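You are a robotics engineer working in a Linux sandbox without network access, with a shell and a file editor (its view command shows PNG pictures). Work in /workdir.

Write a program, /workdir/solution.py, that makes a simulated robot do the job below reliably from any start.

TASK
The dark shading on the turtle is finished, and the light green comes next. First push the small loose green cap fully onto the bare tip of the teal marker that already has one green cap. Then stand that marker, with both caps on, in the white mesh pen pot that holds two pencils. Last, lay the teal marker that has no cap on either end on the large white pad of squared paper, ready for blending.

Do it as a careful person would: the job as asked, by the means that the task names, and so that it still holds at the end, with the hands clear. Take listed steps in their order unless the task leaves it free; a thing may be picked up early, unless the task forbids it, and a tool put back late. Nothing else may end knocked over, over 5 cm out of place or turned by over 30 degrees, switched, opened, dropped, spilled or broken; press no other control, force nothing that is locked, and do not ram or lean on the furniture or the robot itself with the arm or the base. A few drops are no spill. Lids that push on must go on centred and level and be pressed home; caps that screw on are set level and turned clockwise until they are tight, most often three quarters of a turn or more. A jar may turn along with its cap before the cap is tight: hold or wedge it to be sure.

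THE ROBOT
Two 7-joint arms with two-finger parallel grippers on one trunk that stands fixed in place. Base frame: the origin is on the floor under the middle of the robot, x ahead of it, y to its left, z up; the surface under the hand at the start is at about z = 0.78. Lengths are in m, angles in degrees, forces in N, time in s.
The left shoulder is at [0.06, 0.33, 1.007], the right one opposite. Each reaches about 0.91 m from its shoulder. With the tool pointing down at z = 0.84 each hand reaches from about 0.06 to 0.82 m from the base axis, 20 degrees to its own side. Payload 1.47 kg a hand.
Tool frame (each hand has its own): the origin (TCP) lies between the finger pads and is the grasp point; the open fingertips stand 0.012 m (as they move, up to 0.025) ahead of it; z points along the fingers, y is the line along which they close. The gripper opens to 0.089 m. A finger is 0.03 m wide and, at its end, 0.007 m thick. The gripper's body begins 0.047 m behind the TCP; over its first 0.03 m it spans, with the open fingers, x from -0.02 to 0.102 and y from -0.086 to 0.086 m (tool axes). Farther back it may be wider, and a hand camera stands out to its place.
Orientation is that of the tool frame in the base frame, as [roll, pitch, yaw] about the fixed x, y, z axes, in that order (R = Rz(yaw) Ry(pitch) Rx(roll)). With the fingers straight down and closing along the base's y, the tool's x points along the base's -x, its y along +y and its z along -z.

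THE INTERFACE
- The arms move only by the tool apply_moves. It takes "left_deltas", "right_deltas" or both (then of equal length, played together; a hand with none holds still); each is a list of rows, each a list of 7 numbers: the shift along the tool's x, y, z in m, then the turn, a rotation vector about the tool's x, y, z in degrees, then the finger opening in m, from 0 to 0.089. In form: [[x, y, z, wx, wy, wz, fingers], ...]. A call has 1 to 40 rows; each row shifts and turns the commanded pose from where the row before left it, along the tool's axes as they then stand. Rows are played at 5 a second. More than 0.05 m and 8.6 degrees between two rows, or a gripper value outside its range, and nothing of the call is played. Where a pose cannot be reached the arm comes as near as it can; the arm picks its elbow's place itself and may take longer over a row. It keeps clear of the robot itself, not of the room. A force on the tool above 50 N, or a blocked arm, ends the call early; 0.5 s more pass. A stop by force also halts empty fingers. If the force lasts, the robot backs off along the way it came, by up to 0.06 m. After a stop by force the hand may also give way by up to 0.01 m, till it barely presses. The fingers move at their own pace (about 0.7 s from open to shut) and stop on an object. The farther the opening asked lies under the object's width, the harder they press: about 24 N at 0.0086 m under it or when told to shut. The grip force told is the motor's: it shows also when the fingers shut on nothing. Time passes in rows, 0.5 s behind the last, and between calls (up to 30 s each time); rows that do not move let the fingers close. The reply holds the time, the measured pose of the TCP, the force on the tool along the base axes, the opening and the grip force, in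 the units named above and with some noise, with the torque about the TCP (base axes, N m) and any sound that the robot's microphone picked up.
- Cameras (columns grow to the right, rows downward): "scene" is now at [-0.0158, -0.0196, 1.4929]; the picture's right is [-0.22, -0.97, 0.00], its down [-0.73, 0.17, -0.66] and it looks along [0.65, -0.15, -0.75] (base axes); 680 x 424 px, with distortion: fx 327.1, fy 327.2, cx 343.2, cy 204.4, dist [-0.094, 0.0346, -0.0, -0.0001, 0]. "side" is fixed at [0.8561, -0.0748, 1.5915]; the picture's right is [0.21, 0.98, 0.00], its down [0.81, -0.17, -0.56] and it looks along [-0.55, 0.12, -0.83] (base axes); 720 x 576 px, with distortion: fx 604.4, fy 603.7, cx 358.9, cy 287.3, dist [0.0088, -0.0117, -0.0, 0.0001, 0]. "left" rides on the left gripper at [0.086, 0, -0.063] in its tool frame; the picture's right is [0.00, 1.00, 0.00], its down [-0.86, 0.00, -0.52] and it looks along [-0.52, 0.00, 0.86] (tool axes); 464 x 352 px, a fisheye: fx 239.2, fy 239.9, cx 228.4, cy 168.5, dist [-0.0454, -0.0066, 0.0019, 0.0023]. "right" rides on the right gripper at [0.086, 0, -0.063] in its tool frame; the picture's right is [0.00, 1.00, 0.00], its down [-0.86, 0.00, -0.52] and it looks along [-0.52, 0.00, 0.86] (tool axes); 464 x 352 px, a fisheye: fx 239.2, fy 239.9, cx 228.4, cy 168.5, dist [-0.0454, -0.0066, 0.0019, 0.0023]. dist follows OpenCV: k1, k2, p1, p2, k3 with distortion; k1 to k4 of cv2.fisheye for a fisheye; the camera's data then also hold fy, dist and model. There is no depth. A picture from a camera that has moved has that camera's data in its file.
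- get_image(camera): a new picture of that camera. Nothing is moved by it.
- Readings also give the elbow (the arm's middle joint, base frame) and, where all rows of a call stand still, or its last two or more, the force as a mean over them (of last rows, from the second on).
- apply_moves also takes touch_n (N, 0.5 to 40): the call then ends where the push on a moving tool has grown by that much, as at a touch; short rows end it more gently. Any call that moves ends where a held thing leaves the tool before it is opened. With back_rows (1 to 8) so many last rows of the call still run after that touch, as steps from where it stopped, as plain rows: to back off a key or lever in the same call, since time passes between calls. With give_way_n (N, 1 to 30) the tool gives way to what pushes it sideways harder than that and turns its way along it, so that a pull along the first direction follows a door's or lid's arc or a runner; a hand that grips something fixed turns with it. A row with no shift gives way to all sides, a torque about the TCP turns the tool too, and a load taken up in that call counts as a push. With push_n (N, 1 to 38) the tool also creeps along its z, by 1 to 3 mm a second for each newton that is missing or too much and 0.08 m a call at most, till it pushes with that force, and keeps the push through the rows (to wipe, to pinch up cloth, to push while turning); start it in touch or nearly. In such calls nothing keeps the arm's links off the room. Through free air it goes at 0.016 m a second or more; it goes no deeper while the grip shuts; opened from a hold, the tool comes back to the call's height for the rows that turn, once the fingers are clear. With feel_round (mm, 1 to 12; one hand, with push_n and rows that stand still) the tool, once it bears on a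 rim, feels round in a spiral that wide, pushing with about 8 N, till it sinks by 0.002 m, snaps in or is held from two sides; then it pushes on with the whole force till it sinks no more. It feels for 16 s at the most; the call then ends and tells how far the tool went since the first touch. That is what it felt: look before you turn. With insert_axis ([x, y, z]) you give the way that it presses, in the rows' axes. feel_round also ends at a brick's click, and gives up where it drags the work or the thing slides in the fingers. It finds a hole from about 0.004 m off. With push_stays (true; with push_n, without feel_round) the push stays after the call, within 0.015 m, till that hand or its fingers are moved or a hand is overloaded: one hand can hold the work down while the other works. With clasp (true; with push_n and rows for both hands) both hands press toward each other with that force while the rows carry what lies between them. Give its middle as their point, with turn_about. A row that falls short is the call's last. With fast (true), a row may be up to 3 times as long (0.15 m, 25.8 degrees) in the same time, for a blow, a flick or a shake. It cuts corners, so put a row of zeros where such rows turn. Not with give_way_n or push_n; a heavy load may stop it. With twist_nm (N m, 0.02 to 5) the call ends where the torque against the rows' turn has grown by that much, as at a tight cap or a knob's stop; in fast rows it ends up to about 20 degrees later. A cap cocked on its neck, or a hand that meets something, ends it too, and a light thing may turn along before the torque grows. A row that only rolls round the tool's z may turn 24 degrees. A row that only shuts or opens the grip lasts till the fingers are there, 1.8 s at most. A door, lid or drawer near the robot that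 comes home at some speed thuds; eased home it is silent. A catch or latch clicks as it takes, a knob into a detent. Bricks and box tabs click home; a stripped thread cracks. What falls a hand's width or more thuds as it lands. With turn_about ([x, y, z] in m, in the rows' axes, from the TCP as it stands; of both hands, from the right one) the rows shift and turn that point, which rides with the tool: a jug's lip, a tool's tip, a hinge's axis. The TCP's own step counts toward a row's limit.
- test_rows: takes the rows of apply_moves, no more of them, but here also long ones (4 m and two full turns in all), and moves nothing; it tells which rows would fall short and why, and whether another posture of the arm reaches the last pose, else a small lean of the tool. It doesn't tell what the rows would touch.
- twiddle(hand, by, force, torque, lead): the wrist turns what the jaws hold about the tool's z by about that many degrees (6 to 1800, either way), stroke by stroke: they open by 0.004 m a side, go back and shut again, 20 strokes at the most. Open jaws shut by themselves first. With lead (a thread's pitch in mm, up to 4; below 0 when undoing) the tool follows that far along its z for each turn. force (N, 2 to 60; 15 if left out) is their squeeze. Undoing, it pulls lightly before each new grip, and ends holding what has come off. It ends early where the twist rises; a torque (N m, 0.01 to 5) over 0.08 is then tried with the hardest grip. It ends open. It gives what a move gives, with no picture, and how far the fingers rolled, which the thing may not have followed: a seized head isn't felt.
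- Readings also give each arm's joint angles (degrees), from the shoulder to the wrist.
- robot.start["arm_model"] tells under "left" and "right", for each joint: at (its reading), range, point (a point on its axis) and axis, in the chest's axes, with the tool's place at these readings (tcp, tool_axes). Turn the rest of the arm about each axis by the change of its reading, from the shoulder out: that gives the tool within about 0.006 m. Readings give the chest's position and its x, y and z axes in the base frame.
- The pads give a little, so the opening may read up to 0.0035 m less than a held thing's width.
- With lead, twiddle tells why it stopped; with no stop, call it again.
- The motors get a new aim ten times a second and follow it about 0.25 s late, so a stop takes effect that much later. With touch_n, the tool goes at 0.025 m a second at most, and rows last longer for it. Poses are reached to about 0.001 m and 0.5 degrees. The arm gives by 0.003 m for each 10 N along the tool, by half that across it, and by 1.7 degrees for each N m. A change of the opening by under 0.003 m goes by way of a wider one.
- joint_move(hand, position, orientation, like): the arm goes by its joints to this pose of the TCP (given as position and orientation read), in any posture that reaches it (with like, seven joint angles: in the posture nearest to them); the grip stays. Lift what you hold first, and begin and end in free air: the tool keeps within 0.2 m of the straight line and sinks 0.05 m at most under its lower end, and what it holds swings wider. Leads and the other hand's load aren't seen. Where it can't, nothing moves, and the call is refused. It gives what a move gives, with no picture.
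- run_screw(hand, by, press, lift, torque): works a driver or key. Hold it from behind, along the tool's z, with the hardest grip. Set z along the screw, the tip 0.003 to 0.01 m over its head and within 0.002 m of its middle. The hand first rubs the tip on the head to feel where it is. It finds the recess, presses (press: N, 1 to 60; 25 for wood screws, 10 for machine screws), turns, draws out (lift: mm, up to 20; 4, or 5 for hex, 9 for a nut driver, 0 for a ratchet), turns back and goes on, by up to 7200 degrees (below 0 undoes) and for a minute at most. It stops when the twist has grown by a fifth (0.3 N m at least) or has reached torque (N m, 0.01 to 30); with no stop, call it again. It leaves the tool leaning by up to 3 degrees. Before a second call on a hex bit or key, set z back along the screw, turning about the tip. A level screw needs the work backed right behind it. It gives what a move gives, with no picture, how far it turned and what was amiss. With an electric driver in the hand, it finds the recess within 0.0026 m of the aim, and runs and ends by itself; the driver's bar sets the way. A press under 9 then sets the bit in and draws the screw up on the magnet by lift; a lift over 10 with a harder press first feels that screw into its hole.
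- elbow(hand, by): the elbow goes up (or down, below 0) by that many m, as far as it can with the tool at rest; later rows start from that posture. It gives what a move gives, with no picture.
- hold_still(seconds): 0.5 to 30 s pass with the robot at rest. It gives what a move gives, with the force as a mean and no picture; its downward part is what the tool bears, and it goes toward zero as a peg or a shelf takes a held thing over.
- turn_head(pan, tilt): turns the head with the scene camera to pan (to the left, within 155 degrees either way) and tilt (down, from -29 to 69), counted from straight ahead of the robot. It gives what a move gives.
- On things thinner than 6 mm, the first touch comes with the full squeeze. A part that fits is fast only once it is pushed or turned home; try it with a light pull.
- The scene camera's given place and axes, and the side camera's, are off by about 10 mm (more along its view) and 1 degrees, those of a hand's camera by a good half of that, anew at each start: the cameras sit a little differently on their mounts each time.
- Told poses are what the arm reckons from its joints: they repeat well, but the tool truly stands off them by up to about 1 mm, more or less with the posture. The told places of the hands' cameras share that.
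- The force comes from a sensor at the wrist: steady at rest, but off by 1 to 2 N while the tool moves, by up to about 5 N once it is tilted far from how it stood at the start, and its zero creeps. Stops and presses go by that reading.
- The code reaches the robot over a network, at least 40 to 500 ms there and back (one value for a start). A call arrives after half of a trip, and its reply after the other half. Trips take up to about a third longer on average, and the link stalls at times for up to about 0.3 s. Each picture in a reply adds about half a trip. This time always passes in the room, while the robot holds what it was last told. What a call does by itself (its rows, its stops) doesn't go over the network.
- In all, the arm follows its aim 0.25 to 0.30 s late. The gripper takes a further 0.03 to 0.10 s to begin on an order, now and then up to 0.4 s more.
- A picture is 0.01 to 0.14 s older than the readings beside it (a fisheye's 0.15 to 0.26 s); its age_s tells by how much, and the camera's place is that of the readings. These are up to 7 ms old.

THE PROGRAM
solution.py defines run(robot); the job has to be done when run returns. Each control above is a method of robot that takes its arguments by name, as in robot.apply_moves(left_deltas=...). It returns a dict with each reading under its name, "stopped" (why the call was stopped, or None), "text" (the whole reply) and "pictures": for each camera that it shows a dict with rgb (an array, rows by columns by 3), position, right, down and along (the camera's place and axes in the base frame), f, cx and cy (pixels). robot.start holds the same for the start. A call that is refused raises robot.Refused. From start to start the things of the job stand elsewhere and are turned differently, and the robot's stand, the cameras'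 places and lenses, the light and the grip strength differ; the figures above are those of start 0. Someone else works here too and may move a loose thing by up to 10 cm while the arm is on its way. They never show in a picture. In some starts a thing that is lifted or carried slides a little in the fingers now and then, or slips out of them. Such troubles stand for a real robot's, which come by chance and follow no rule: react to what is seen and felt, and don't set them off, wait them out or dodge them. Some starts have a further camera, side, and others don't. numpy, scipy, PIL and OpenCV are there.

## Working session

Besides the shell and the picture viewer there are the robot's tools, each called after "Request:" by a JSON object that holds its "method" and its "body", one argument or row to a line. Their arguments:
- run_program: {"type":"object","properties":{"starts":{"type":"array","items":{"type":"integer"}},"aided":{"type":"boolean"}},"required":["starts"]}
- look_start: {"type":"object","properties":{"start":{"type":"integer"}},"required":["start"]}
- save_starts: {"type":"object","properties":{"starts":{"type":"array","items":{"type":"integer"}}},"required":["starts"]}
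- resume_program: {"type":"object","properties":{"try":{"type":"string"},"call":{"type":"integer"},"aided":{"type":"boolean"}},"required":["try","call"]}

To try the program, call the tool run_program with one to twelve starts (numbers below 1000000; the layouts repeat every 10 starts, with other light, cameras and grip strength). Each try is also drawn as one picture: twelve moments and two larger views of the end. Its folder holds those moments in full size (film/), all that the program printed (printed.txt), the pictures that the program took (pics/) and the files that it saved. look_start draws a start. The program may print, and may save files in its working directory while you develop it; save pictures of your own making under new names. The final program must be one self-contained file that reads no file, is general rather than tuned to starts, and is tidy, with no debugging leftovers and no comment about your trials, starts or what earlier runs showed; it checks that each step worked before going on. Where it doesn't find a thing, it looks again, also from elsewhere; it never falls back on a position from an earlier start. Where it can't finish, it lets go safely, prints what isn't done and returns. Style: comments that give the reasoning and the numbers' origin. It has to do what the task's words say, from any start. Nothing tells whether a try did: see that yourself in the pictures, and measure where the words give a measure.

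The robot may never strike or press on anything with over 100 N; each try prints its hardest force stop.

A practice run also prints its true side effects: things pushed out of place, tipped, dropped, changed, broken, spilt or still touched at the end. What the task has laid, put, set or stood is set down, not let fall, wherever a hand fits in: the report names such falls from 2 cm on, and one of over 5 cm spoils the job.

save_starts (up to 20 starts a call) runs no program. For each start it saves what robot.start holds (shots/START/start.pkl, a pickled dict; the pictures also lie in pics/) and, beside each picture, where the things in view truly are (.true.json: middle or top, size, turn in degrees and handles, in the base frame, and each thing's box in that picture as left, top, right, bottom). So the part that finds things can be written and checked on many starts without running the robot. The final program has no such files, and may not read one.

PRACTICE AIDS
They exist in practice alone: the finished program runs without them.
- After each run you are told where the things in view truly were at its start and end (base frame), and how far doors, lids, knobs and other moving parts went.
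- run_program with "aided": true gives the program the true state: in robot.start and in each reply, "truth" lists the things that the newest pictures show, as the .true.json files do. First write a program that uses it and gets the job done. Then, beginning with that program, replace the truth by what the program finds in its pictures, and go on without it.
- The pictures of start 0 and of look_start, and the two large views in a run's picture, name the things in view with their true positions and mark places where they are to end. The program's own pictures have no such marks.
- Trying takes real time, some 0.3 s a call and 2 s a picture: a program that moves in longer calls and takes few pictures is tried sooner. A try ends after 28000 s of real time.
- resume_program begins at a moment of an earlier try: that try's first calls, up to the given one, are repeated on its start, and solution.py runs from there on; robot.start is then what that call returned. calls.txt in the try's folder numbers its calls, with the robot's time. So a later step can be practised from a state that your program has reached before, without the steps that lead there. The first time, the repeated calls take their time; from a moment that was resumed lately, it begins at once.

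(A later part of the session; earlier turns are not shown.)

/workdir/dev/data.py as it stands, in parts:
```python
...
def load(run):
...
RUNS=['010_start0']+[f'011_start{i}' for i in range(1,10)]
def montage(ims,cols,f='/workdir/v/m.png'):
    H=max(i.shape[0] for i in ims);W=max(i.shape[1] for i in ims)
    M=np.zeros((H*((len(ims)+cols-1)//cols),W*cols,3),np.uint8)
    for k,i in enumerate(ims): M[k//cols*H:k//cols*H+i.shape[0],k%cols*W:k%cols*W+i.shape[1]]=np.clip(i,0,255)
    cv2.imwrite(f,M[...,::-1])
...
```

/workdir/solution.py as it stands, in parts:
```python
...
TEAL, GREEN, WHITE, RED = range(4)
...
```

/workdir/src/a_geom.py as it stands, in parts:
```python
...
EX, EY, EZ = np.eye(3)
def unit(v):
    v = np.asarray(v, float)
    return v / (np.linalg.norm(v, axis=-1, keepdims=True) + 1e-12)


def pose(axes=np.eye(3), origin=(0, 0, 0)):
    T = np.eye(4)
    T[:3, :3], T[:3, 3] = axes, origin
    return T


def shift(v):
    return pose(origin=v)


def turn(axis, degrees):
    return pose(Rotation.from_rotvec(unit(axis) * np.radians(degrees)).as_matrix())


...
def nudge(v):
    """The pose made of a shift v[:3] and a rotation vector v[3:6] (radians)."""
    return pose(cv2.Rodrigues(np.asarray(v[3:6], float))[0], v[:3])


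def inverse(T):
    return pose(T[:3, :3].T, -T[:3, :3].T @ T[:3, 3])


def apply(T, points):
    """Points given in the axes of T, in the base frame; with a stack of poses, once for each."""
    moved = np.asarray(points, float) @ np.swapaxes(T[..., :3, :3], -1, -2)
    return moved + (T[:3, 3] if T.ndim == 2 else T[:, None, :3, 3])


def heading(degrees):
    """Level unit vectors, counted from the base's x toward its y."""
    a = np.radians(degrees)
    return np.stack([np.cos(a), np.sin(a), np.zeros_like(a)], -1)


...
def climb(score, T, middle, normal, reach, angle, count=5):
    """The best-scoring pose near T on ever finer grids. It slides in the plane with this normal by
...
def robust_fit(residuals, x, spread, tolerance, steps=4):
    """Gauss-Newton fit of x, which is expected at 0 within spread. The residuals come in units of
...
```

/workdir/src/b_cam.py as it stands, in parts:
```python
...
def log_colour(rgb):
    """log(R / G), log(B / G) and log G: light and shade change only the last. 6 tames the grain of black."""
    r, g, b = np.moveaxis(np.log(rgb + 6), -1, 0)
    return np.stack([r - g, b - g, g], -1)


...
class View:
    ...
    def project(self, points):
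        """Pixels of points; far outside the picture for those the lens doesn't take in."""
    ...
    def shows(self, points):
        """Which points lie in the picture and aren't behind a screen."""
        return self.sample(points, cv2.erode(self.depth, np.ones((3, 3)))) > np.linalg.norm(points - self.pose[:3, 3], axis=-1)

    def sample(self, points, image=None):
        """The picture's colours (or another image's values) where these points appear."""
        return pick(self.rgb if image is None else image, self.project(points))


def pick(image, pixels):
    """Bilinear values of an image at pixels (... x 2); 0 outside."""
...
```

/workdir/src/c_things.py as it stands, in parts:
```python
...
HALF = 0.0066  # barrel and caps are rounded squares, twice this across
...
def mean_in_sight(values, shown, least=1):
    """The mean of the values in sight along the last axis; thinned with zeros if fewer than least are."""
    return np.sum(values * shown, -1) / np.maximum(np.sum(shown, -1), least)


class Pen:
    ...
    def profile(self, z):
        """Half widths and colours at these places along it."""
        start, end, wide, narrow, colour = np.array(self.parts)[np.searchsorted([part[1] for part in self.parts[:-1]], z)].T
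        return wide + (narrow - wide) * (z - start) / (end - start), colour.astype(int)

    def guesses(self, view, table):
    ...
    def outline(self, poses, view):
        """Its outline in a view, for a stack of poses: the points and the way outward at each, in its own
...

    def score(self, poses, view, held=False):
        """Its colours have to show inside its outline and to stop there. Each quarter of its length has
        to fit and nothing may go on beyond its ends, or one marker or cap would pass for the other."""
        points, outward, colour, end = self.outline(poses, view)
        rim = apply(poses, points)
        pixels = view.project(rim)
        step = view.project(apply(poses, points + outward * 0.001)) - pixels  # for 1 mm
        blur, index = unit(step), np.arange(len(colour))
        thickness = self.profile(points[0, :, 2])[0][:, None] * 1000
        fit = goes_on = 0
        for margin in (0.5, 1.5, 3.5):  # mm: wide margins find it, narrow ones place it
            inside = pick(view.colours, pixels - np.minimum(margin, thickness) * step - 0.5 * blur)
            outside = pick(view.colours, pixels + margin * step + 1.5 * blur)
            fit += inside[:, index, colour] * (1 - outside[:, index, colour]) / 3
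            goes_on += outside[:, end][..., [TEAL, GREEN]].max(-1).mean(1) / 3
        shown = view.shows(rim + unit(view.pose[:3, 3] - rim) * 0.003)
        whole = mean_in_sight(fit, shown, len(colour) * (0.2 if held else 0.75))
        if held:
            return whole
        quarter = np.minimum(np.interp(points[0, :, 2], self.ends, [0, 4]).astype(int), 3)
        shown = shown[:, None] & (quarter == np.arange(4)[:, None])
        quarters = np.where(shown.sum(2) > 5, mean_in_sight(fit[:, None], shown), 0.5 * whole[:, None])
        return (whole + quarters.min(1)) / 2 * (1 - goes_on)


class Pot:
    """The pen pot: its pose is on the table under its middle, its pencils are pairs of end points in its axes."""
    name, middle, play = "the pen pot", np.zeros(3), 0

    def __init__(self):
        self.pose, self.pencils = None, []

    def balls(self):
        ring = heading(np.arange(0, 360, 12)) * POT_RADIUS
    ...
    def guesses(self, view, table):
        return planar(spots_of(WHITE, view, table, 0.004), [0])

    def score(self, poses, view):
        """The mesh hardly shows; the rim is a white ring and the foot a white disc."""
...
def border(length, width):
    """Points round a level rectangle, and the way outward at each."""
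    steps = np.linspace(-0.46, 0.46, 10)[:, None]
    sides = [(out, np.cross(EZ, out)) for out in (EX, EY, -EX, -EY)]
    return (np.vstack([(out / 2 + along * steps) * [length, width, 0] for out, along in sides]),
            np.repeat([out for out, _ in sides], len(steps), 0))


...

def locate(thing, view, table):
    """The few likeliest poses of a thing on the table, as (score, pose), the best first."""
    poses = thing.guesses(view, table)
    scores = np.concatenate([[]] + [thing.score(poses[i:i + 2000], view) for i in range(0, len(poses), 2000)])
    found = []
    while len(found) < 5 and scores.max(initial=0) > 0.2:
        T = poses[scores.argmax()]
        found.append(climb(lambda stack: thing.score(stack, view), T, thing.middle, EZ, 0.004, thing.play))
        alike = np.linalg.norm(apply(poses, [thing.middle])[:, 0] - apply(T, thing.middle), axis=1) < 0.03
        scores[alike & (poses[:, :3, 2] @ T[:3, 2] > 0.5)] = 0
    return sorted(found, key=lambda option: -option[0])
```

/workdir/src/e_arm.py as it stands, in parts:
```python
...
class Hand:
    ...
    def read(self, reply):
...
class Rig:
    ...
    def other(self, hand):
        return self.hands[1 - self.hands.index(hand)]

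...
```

View /workdir/v/m.png

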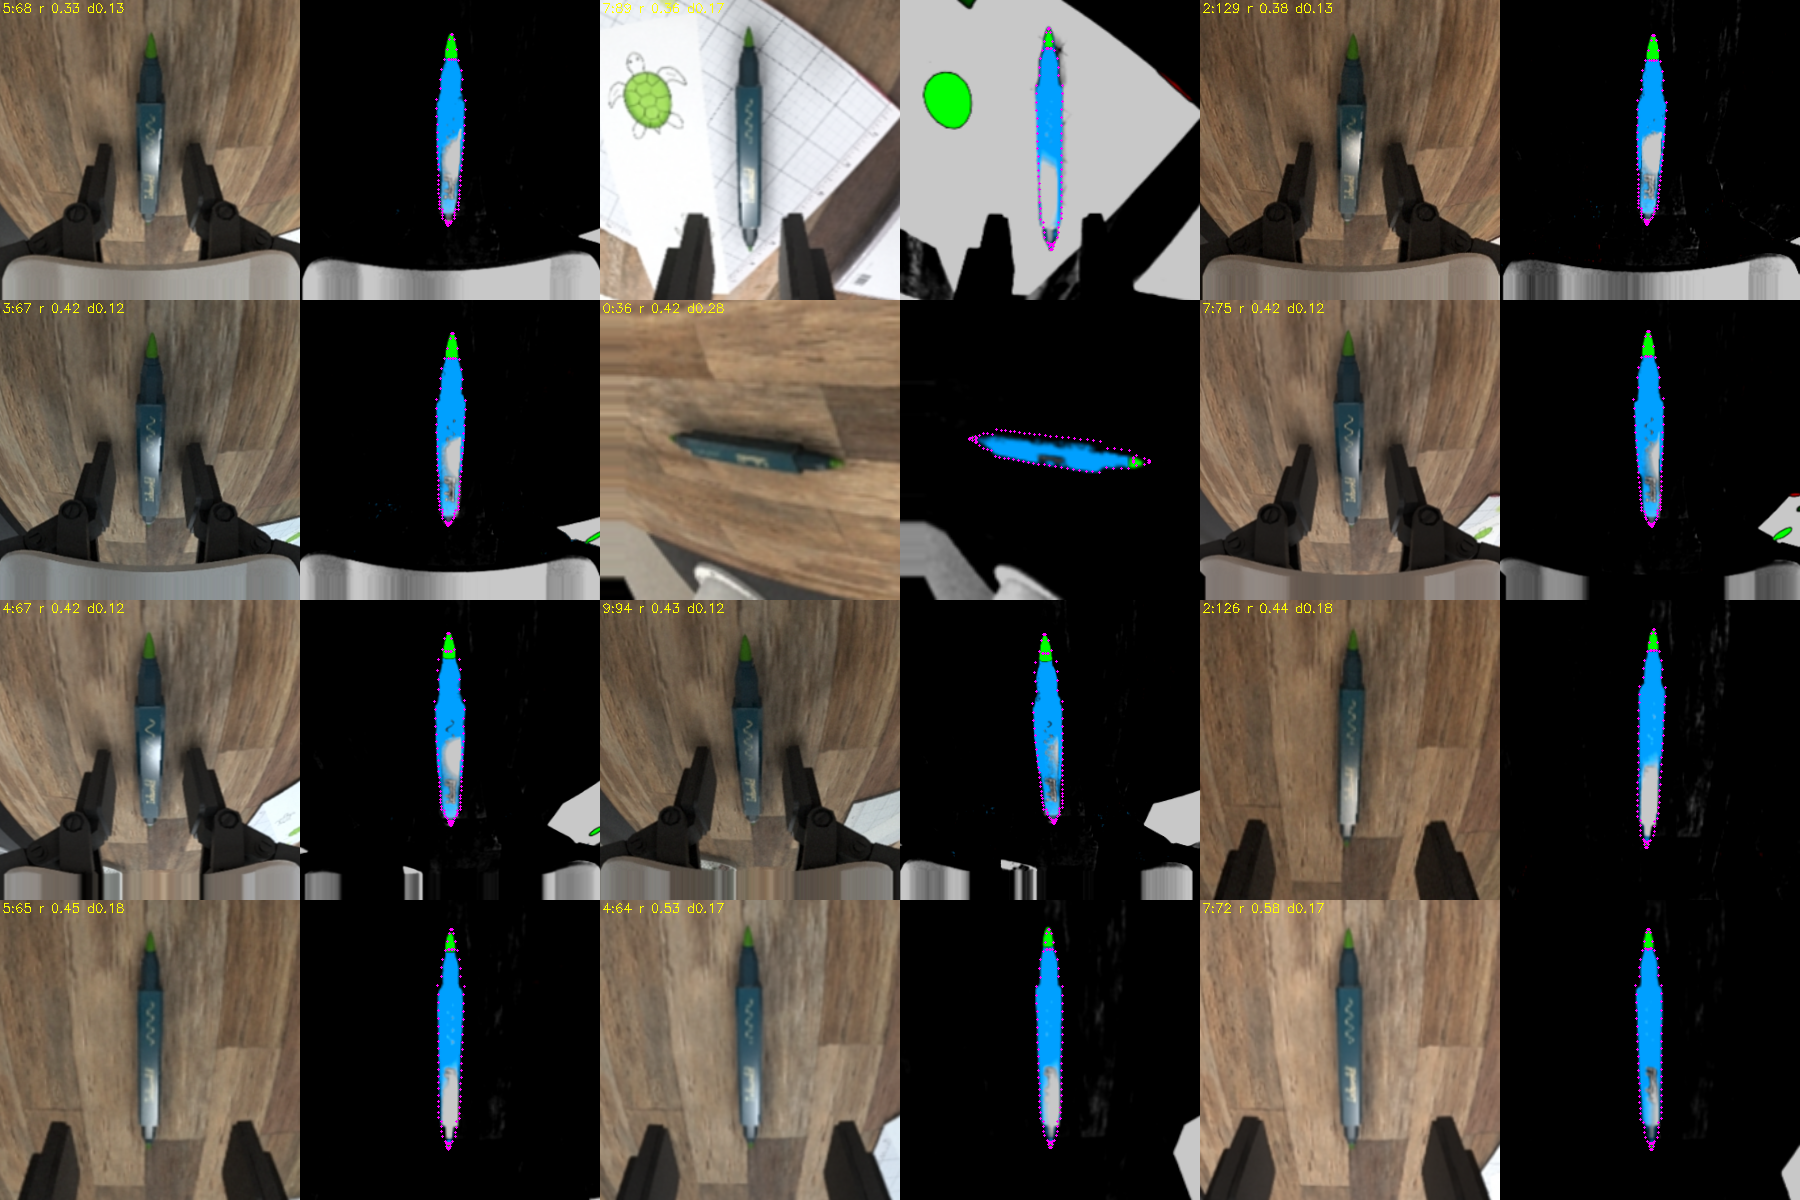

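View /workdir/v/m2.png

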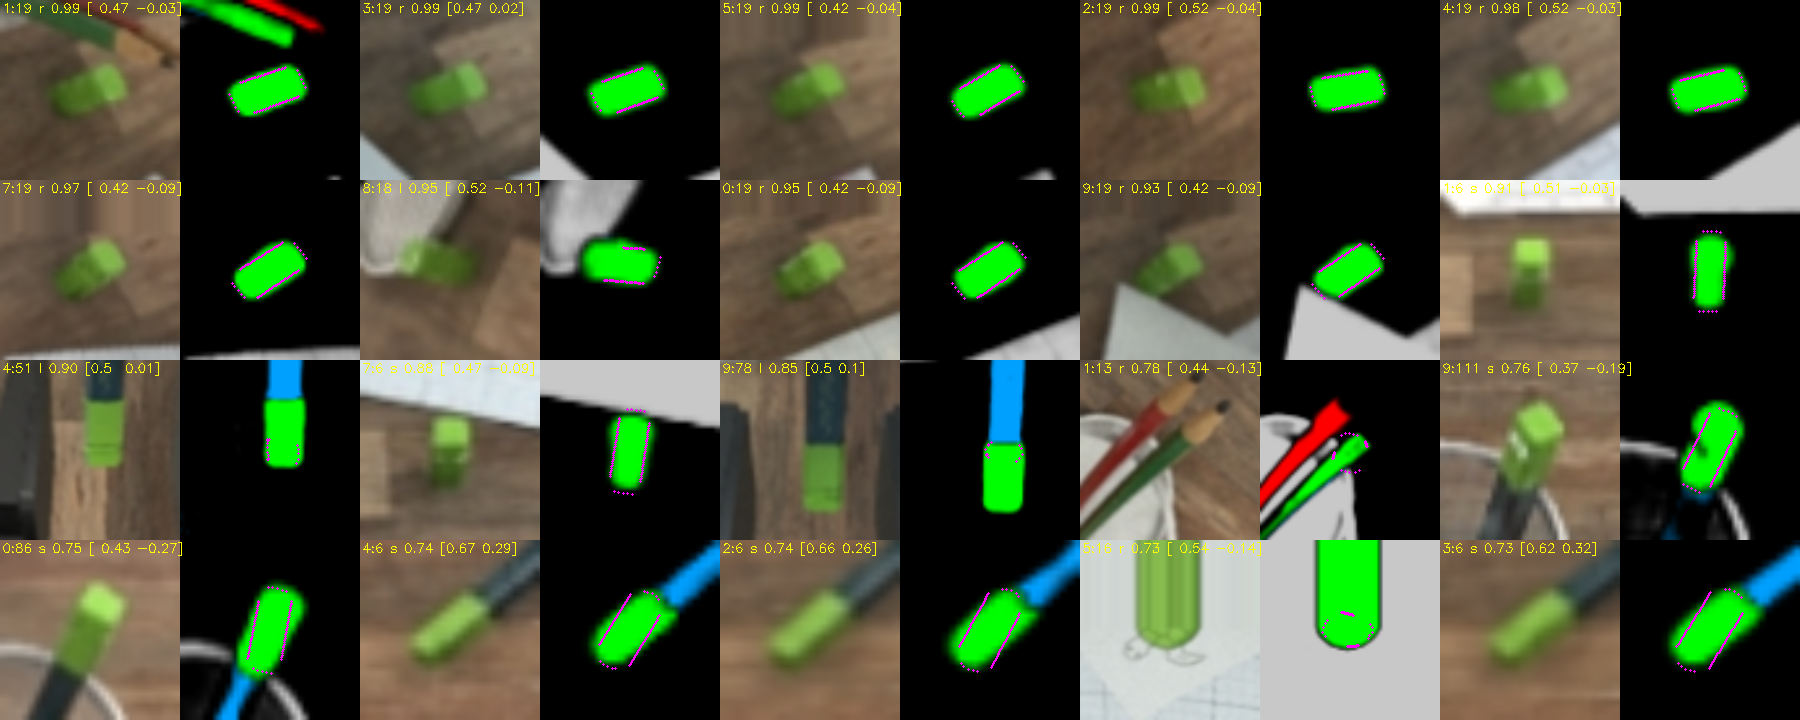

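```bash
cd /workdir && python3 - <<'E'
s=open('src/c_things.py').read()
a=s.index('    def score(self, poses, view, held=False):'); b=s.index('class Pot:')
s=s[:a]+'''    def score(self, poses, view, held=False):
        """Its colours have to show inside its outline and to stop there. Each quarter of its length has
        to fit and nothing may go on beyond its ends, or one marker or cap would pass for the other."""
        points, outward, colour, end = self.outline(poses, view)
        rim = apply(poses, points)
        pixels = view.project(rim)
        step = view.project(apply(poses, points + outward * 0.001)) - pixels  # for 1 mm
        blur, index = unit(step), np.arange(len(colour))
        half = self.profile(points[0, :, 2])[0]
        fit = gloss = goes_on = 0
        for margin in (0.5, 1.5, 3.5):  # mm: wide margins find it, narrow ones place it
            inside = pick(view.colours, pixels - np.minimum(margin, half[:, None] * 1000) * step - 0.5 * blur)
            outside = pick(view.colours, pixels + margin * step + 1.5 * blur)
            fit += inside[:, index, colour] * (1 - outside[:, index, colour]) / 3
            gloss += inside[..., WHITE] / 3
            goes_on += outside[:, end][..., [TEAL, GREEN]].max(-1).mean(1) / 3
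        # A point counts for the length of outline it stands for; thin tips blur away and count less.
        weight = np.linalg.norm(np.gradient(pixels, axis=1), axis=-1)
        weight = np.minimum(weight, 2 * np.median(weight, 1, keepdims=True) + 1) * half / HALF
        # Gloss turns the plastic white, which speaks neither for it nor against it.
        seen = weight * view.shows(rim + unit(view.pose[:3, 3] - rim) * 0.003) * (1 - 0.8 * gloss)
        fit = np.minimum(fit / (1 - 0.8 * gloss), 1)
        whole = mean_in_sight(fit, seen, weight.sum(1) * (0.15 if held else 0.7) + 1)
        if held:
            return whole
        quarter = np.minimum(np.interp(points[0, :, 2], self.ends, [0, 4]).astype(int), 3) == np.arange(4)[:, None]
        doubt = 0.15 * weight @ quarter.T + 0.1
        quarters = ((fit * seen) @ quarter.T + 0.7 * whole[:, None] * doubt) / (seen @ quarter.T + doubt)
        return (whole + quarters.min(1)) / 2 * (1 - goes_on)


'''+s[b:]
open('src/c_things.py','w').write(s)
E
cat > src/d_see.py <<'E'


# ---------------------------------------------------------------- finding things in pictures

def locate(thing, view, table):
    """The few likeliest poses of a thing on the table, as (score, pose), the best first."""
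    poses = thing.guesses(view, table)
    scores = np.concatenate([[]] + [thing.score(poses[i:i + 2000], view) for i in range(0, len(poses), 2000)])
    found = []
    while len(found) < 6 and scores.max(initial=0) > 0.15:
        T = poses[scores.argmax()]
        found.append(climb(lambda stack: thing.score(stack, view), T, thing.middle, EZ, 0.004, thing.play))
        alike = np.linalg.norm(apply(poses, [thing.middle])[:, 0] - apply(T, thing.middle), axis=1) < 0.03
        scores[alike & (poses[:, :3, 2] @ T[:3, 2] > 0.5)] = 0
    return sorted(found, key=lambda option: -option[0])


def edges_near(pen, T, view, reach):
    """Where the picture has the edges of a pen that is about at pose T, to a quarter of a pixel: the
    points of its outline that have one within reach pixels, the edges' pixels and the way outward."""
    points, outward, colour, _ = pen.outline(T[None], view)
    rim = apply(T, points[0])
    pixels = view.project(rim)
    normal = unit(view.project(apply(T, points[0] + outward[0] * 0.001)) - pixels)
    offsets = np.arange(-reach, reach + 0.1, 0.25)

    def across(image, by):
        return pick(image, pixels[:, None] + normal[:, None] * (offsets + by)[:, None])

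    # The colour classes tell which edge is the pen's; the steepest change of the plain picture tells where it is.
    inside, outside = (across(view.colours, by)[np.arange(len(colour)), :, colour] for by in (-1.5, 2.5))
    merit = np.linalg.norm(across(view.rgb, 0.7) - across(view.rgb, -0.7), axis=-1) * np.minimum(2 * inside, 1) * (1 - outside)
    best = merit.argmax(1)
    good = (merit.max(1) > 8) & (best > 0) & (best < len(offsets) - 1) & view.shows(rim + unit(view.pose[:3, 3] - rim) * 0.003)
    return points[0, good], (pixels + normal * offsets[best, None])[good], normal[good]


def fit_outlines(pens, views):
    """Poses that lay the outlines of pens exactly on the edges in the views. Each comes as (pen, its
    pose so far, some axes, how far it may shift along and turn about these)."""
    # After calibration each view may still be off by 0.4 mm and 0.1 degrees, and blur moves its edges by up to half a pixel.
    spread = np.concatenate([play for *_, play in pens] + [[0.0004] * 3 + [0.002] * 3 + [0.4]] * len(views))
    x = np.zeros(len(spread))

    def poses(x):
        return [axes @ nudge(x[6 * i:]) @ inverse(axes) @ T for i, (_, T, axes, _) in enumerate(pens)]

    def misses(x):
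        Ts, slack, found = poses(x), x[6 * len(pens):].reshape(-1, 7), []
        for (i, k), (points, pixels, normal) in zip(pairs, edges):
            T = views[k].pose @ nudge(slack[k]) @ inverse(views[k].pose) @ Ts[i]
            found.append(np.sum((views[k].project(apply(T, points)) - pixels) * normal, 1) + slack[k, 6])
        return np.concatenate(found)

    pairs = list(itertools.product(range(len(pens)), range(len(views))))
    for reach, noise in ((7, 2), (4, 1), (3, 0.7), (2, 0.6)):
        edges = [edges_near(pens[i][0], poses(x)[i], views[k], reach) for i, k in pairs]
        x = robust_fit(lambda v: misses(v) / noise, x, spread, 1, 3)
    return poses(x)
E
python3 - <<'E'
s=open('/workdir/src/c_things.py').read()
s=s[:s.index('def locate(')].rstrip()+'\n'
open('/workdir/src/c_things.py','w').write(s)
E
cd dev && export OMP_NUM_THREADS=1 OPENBLAS_NUM_THREADS=1 && time python3 t9.py M,C,B 2>&1 | tail -12
```

```text
M scene 10 good [0.35 0.36 0.37 0.42] err [19.2 28.9 31.7] bad [0.26 0.33 0.34 0.34] t 0.3 worst [('4', 6), ('2', 6), ('6', 6), ('3', 6)] falsest [('7', 93), ('9', 111), ('0', 86), ('4', 84)]
M near 23 good [0.66 0.77 0.81 0.86] err [1.2 2.3 3.8] bad [0.36 0.47 0.48 0.57] t 4.0 worst [('5', 15), ('0', 25), ('1', 15), ('6', 15)] falsest [('2', 66), ('2', 63), ('8', 15), ('9', 78)]
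M far 15 good [0.58 0.61 0.65 0.67] err [1.6 2.2 3.6] bad [0.23 0.38 0.5  0.57] t 0.6 worst [('3', 9), ('2', 9), ('1', 9), ('4', 9)] falsest [('8', 12), ('7', 12), ('4', 15), ('9', 12)]
C scene 11 good [0.   0.8  0.85 0.88] err [11.3 24.  24.1] bad [0.75 0.85 0.9  0.96] t 0.5 worst [('6', 63), ('9', 6), ('2', 6), ('5', 6)] falsest [('6', 63), ('8', 6), ('4', 6), ('1', 6)]
C near 8 good [0.   0.   0.   0.91] err [1.6 2.1 2.5] bad [0.55 0.62 0.86 0.97] t 0.5 worst [('6', 66), ('6', 69), ('6', 72), ('9', 13)] falsest [('6', 69), ('6', 66), ('6', 45), ('6', 72)]
C far 13 good [0.   0.94 0.96 0.96] err [1.1 1.7 2.8] bad [0.53 0.91 0.97 0.97] t 0.4 worst [('8', 19), ('9', 19), ('3', 19), ('6', 19)] falsest [('1', 19), ('3', 19), ('5', 19), ('2', 19)]
B scene 18 good [0.37 0.39 0.44 0.57] err [15.4 30.2 34.2] bad [0.27 0.54 0.67 0.81] t 0.4 worst [('2', 6), ('6', 63), ('6', 6), ('4', 6)] falsest [('7', 93), ('9', 6), ('9', 111), ('3', 84)]
B near 31 good [0.45 0.55 0.64 0.74] err [2.1 3.9 4.3] bad [0.34 0.47 0.52 0.58] t 4.8 worst [('0', 36), ('5', 68), ('5', 65), ('2', 126)] falsest [('6', 72), ('8', 12), ('1', 15), ('4', 72)]
B far 24 good [0.   0.27 0.46 0.49] err [5.2 6.9 7.7] bad [0.32 0.45 0.51 0.59] t 1.1 worst [('9', 63), ('2', 124), ('9', 81), ('2', 117)] falsest [('6', 15), ('8', 24), ('3', 15), ('5', 15)]
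real	1m51.592s
user	3m22.816s
sys	0m1.981s
```

```bash
cd /workdir/dev && python3 t10.py B bad 10 True True /workdir/v/a.png & cd /workdir/dev; python3 t10.py M good 10 "r['cam']=='scene'" True /workdir/v/b.png; wait; python3 t10.py B good 10 "r['cam']=='scene'" True /workdir/v/c.png & python3 t10.py M bad 10 True True /workdir/v/d.png; wait; python3 -c "
import cv2,numpy as np
cv2.imwrite('/workdir/v/m.png',np.vstack([cv2.imread(f'/workdir/v/{k}.png') for k in 'adbc']))"
```

```text
(no output)
```

View /workdir/v/m.png

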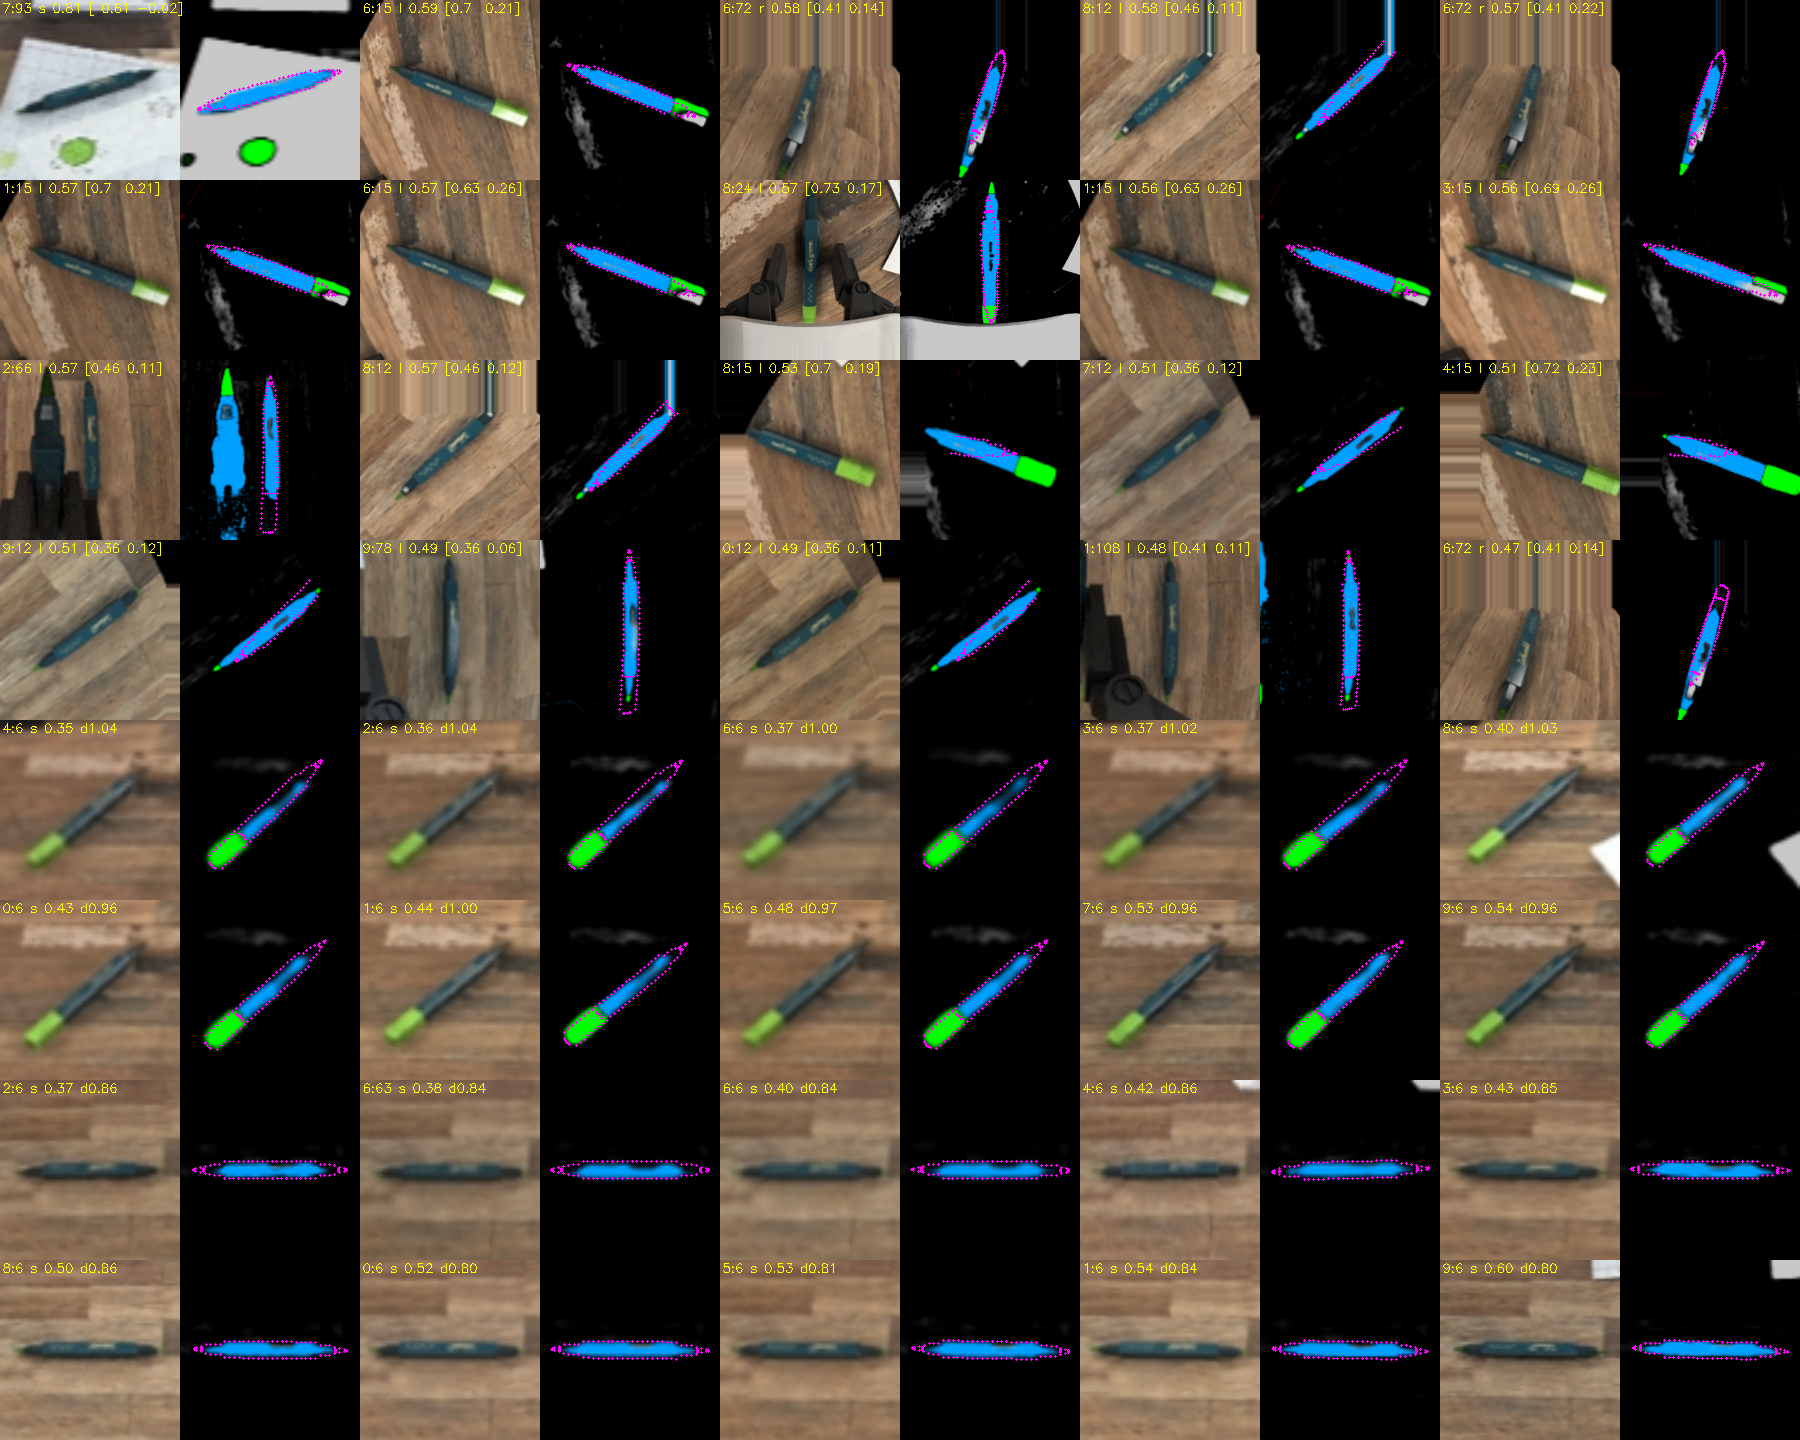

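```bash
cd /workdir/dev && export OMP_NUM_THREADS=1 OPENBLAS_NUM_THREADS=1 && python3 t9.py pot,pad && (Z=300 python3 t10.py pot good 15 "r['cam']!='scene' and r['dist']<0.36 and r['good']>0.1" True /workdir/v/m.png &  Z=300 python3 t10.py pad good 9 "r['cam']!='scene' and r['dist']<0.3" True /workdir/v/m2.png; wait)
```

```text
pot scene 18 good [0.5  0.52 0.59 0.62] err [14.5 22.3 26.7] bad [0.29 0.34 0.36 0.37] t 0.2 worst [('5', 85), ('7', 93), ('1', 6), ('4', 84)] falsest [('9', 6), ('9', 111), ('7', 6), ('7', 93)]
pot near 6 good [0.   0.22 0.44 0.5 ] err [4.1 4.2 4.3] bad [0.29 0.39 0.39 0.4 ] t 0.2 worst [('0', 36), ('4', 39), ('4', 42), ('9', 39)] falsest [('6', 87), ('6', 159), ('6', 135), ('6', 111)]
pot far 109 good [0.   0.   0.45 0.49] err [ 2.8  4.8 10. ] bad [0.28 0.38 0.41 0.44] t 0.3 worst [('0', 48), ('0', 82), ('1', 42), ('2', 142)] falsest [('5', 13), ('3', 80), ('7', 84), ('1', 48)]
pad scene 18 good [0.54 0.56 0.6  0.73] err [13.7 25.8 29.3] bad [0.47 0.56 0.56 0.56] t 0.4 worst [('2', 146), ('5', 85), ('1', 6), ('5', 6)] falsest [('0', 86), ('3', 6), ('0', 6), ('3', 84)]
pad near 44 good [0.31 0.6  0.65 0.75] err [2.2 2.8 3.6] bad [0.42 0.57 0.63 0.67] t 0.4 worst [('2', 16), ('0', 48), ('2', 142), ('3', 48)] falsest [('9', 99), ('7', 81), ('7', 89), ('4', 72)]
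pad far 98 good [0.   0.6  0.65 0.67] err [2.3 4.8 7.8] bad [0.43 0.53 0.6  0.7 ] t 0.4 worst [('7', 66), ('7', 69), ('2', 66), ('5', 61)] falsest [('5', 10), ('7', 19), ('0', 19), ('5', 18)]
```

View /workdir/v/m.png

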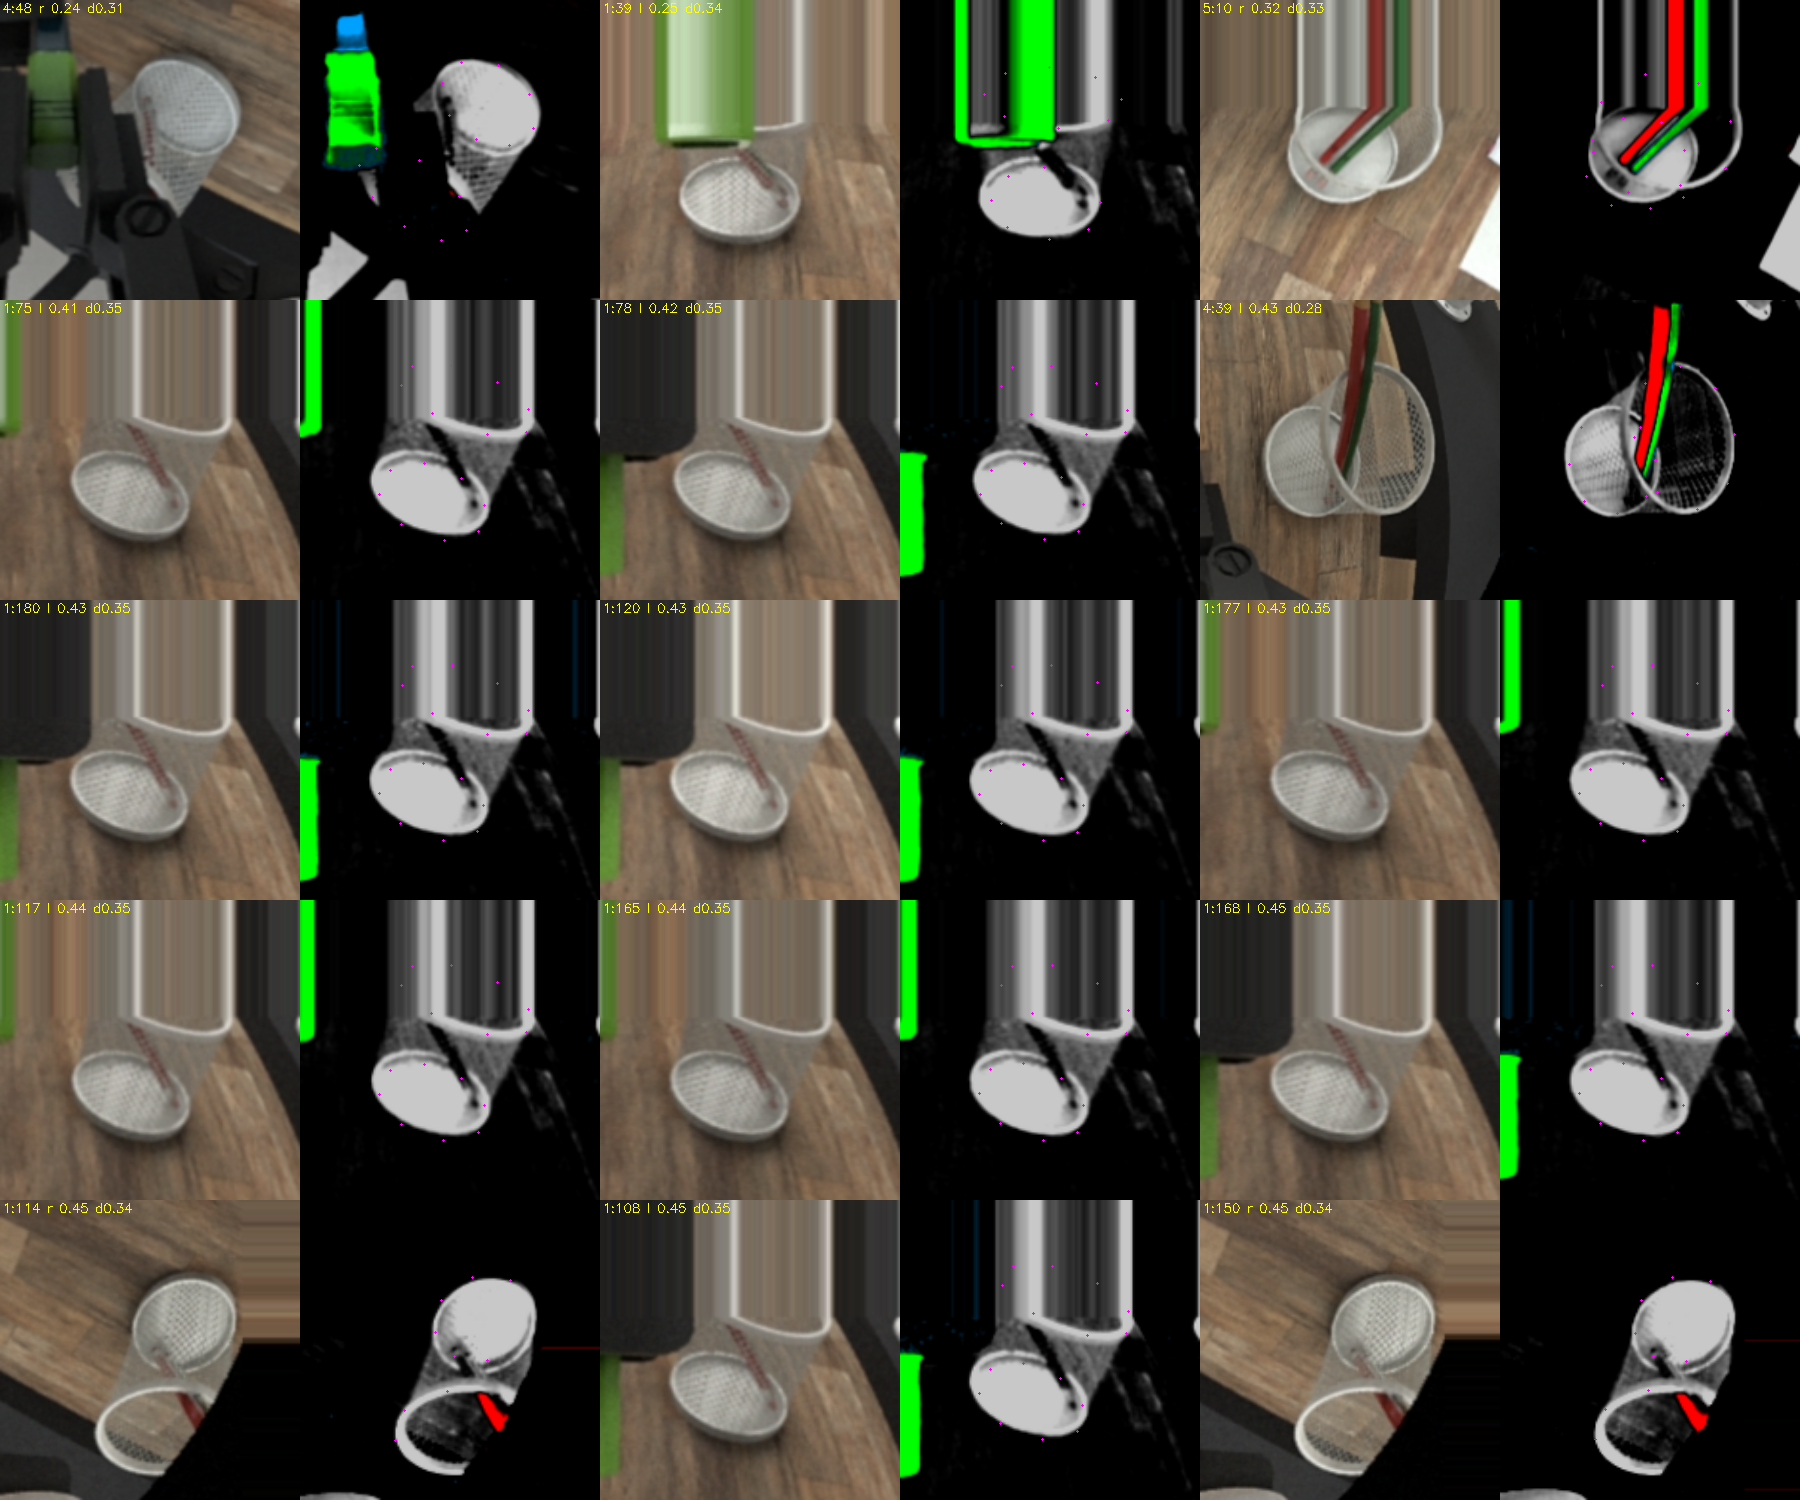

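```bash
cd /workdir/dev && cat > t11.py <<'E'
from data import *
ring=heading(np.arange(0,360,5)); rs=np.arange(0.028,0.046,0.0005); 
A=[];B=[];zs=np.arange(0.088,0.104,0.001); zb=np.arange(-0.002,0.012,0.001); P=[]
for run in RUNS:
    for s in load(run):
        if s.cam not in('left','right') or 'pot' not in s.true: continue
        T=shift(EZ*(s.table-0.78))@s.true['pot']; v=s.view
        if np.linalg.norm(T[:3,3]-v.pose[:3,3])>0.42 or v.shows(apply(T,np.vstack([ring*0.04+EZ*z for z in(0,0.097)]))).mean()<0.97: continue
        g=v.rgb.mean(-1)/np.percentile(v.sample(apply(T,ring*0.038+EZ*0.096)).mean(-1),80)
        A.append([[v.sample(apply(T,ring*r+EZ*z),g).mean() for r in rs] for z in zs])
        B.append([[v.sample(apply(T,ring*r+EZ*z),v.colours)[:,WHITE].mean() for r in rs] for z in zb])
print(len(A)); np.set_printoptions(linewidth=220)
A=np.mean(A,0); B=np.mean(B,0)
print('   ',(rs[8:30:2]*1e3).round().astype(int))
for z,a in zip(zs[3:13],A[3:13]): print(round(z*1e3),(a[8:30:2]*100).astype(int))
print('   ',(rs[4:30:2]*1e3).round().astype(int))
for z,a in zip(zb[::2],B[::2]): print(round(z*1e3),(a[4:30:2]*100).astype(int))
E
python3 t11.py
```

```text
63
    [32 33 34 35 36 37 38 39 40 41 42]
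91 [67 68 68 68 69 71 74 78 80 79 75]
92 [67 68 68 68 69 72 75 79 81 80 75]
93 [67 67 68 68 69 72 77 81 83 81 75]
94 [65 66 67 68 70 73 78 83 84 82 75]
95 [65 65 66 68 70 74 79 85 87 83 74]
96 [64 65 66 67 70 74 81 88 89 83 73]
97 [64 65 65 67 69 74 83 91 91 83 70]
98 [64 65 65 67 70 75 84 92 91 80 67]
99 [64 65 66 68 71 77 85 90 87 76 65]
100 [65 66 67 69 73 78 84 86 82 73 64]
    [30 31 32 33 34 35 36 37 38 39 40 41 42]
-2 [71 71 70 69 69 69 69 68 66 63 59 52 44]
0 [72 72 72 71 70 70 70 70 68 65 61 53 44]
2 [71 72 72 72 72 72 72 71 69 67 63 55 44]
4 [71 72 72 73 73 73 73 72 70 69 65 57 44]
6 [71 72 72 72 72 73 73 72 72 72 69 60 44]
8 [71 71 71 71 71 72 72 72 74 77 76 64 44]
10 [71 70 70 70 70 70 70 72 76 81 79 66 44]
```

```bash
cd /workdir/dev && cat > t12.py <<'E'
from data import *
ims=[]; cs=[]
g=np.stack(np.meshgrid(np.arange(-0.16,0.16,0.001),np.arange(0.11,-0.11,-0.001)),-1); g=np.concatenate([g,0*g[...,:1]],-1)
for run in RUNS:
    S=[s for s in load(run) if s.cam in('left','right') and 'card' in s.true and 'pad' in s.true]
    s=max(S,key=lambda s:s.view.shows(apply(s.true['pad'],border(0.22,0.22)[0])).mean()-np.linalg.norm(s.true['pad'][:3,3]-s.view.pose[:3,3]))
    C=s.true['card']; 
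    if s.view.sample(apply(C,[[0.05,0,0],[-0.05,0,0]]),s.view.colours)[:,GREEN].argmax(): C=C@turn(EZ,180)
    P=apply(C,g); im=s.view.sample(P); gr=s.view.sample(P,s.view.colours)[...,GREEN]*(np.abs(g[...,1])<0.03)*(np.abs(g[...,0]-0.05)<0.03)
    w=gr/gr.sum(); m=(g*w[...,None]).sum((0,1)); print(run,s.i,np.round(m*1e3,1),np.round(2e3*np.sqrt(((g-m)**2*w[...,None]).sum((0,1))),1),np.round((inverse(s.true['pad'])@C)[:3,3],3))
    lc=log_colour(cv2.GaussianBlur(im,(0,0),2)); y=np.clip((lc[...,1]-lc[...,0]-np.median((lc[...,1]-lc[...,0])[90:130,140:180]))*1500+128,0,255)
    ims+=[im,np.dstack([y]*3)]
montage(ims,6)
E
python3 t12.py
```

```text
010_start0 61 [59.9 -0.7  0. ] [15.9 13.4  0. ] [-0.033 -0.006  0.   ]
011_start1 39 [61.4  0.   0. ] [15.2 12.8  0. ] [-0.033 -0.006  0.   ]
011_start2 51 [60.7 -3.5  0. ] [15.5 13.   0. ] [-0.033 -0.006  0.   ]
011_start3 42 [59.7 -1.9  0. ] [15.9 13.3  0. ] [-0.033 -0.006  0.   ]
011_start4 80 [59.8  0.9  0. ] [16.5 13.8  0. ] [-0.033 -0.006  0.   ]
011_start5 81 [59.2 -0.   0. ] [16.1 13.5  0. ] [-0.033 -0.006  0.   ]
011_start6 45 [60.8 -1.4  0. ] [16.2 13.5  0. ] [-0.033 -0.006  0.   ]
011_start7 38 [52.7  5.6  0. ] [20.9 27.1  0. ] [-0.033 -0.006  0.   ]
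011_start8 21 [59.8 -2.1  0. ] [16.1 13.5  0. ] [-0.033 -0.005  0.   ]
011_start9 62 [60.  -1.5  0. ] [16.  13.4  0. ] [-0.033 -0.006  0.   ]
```

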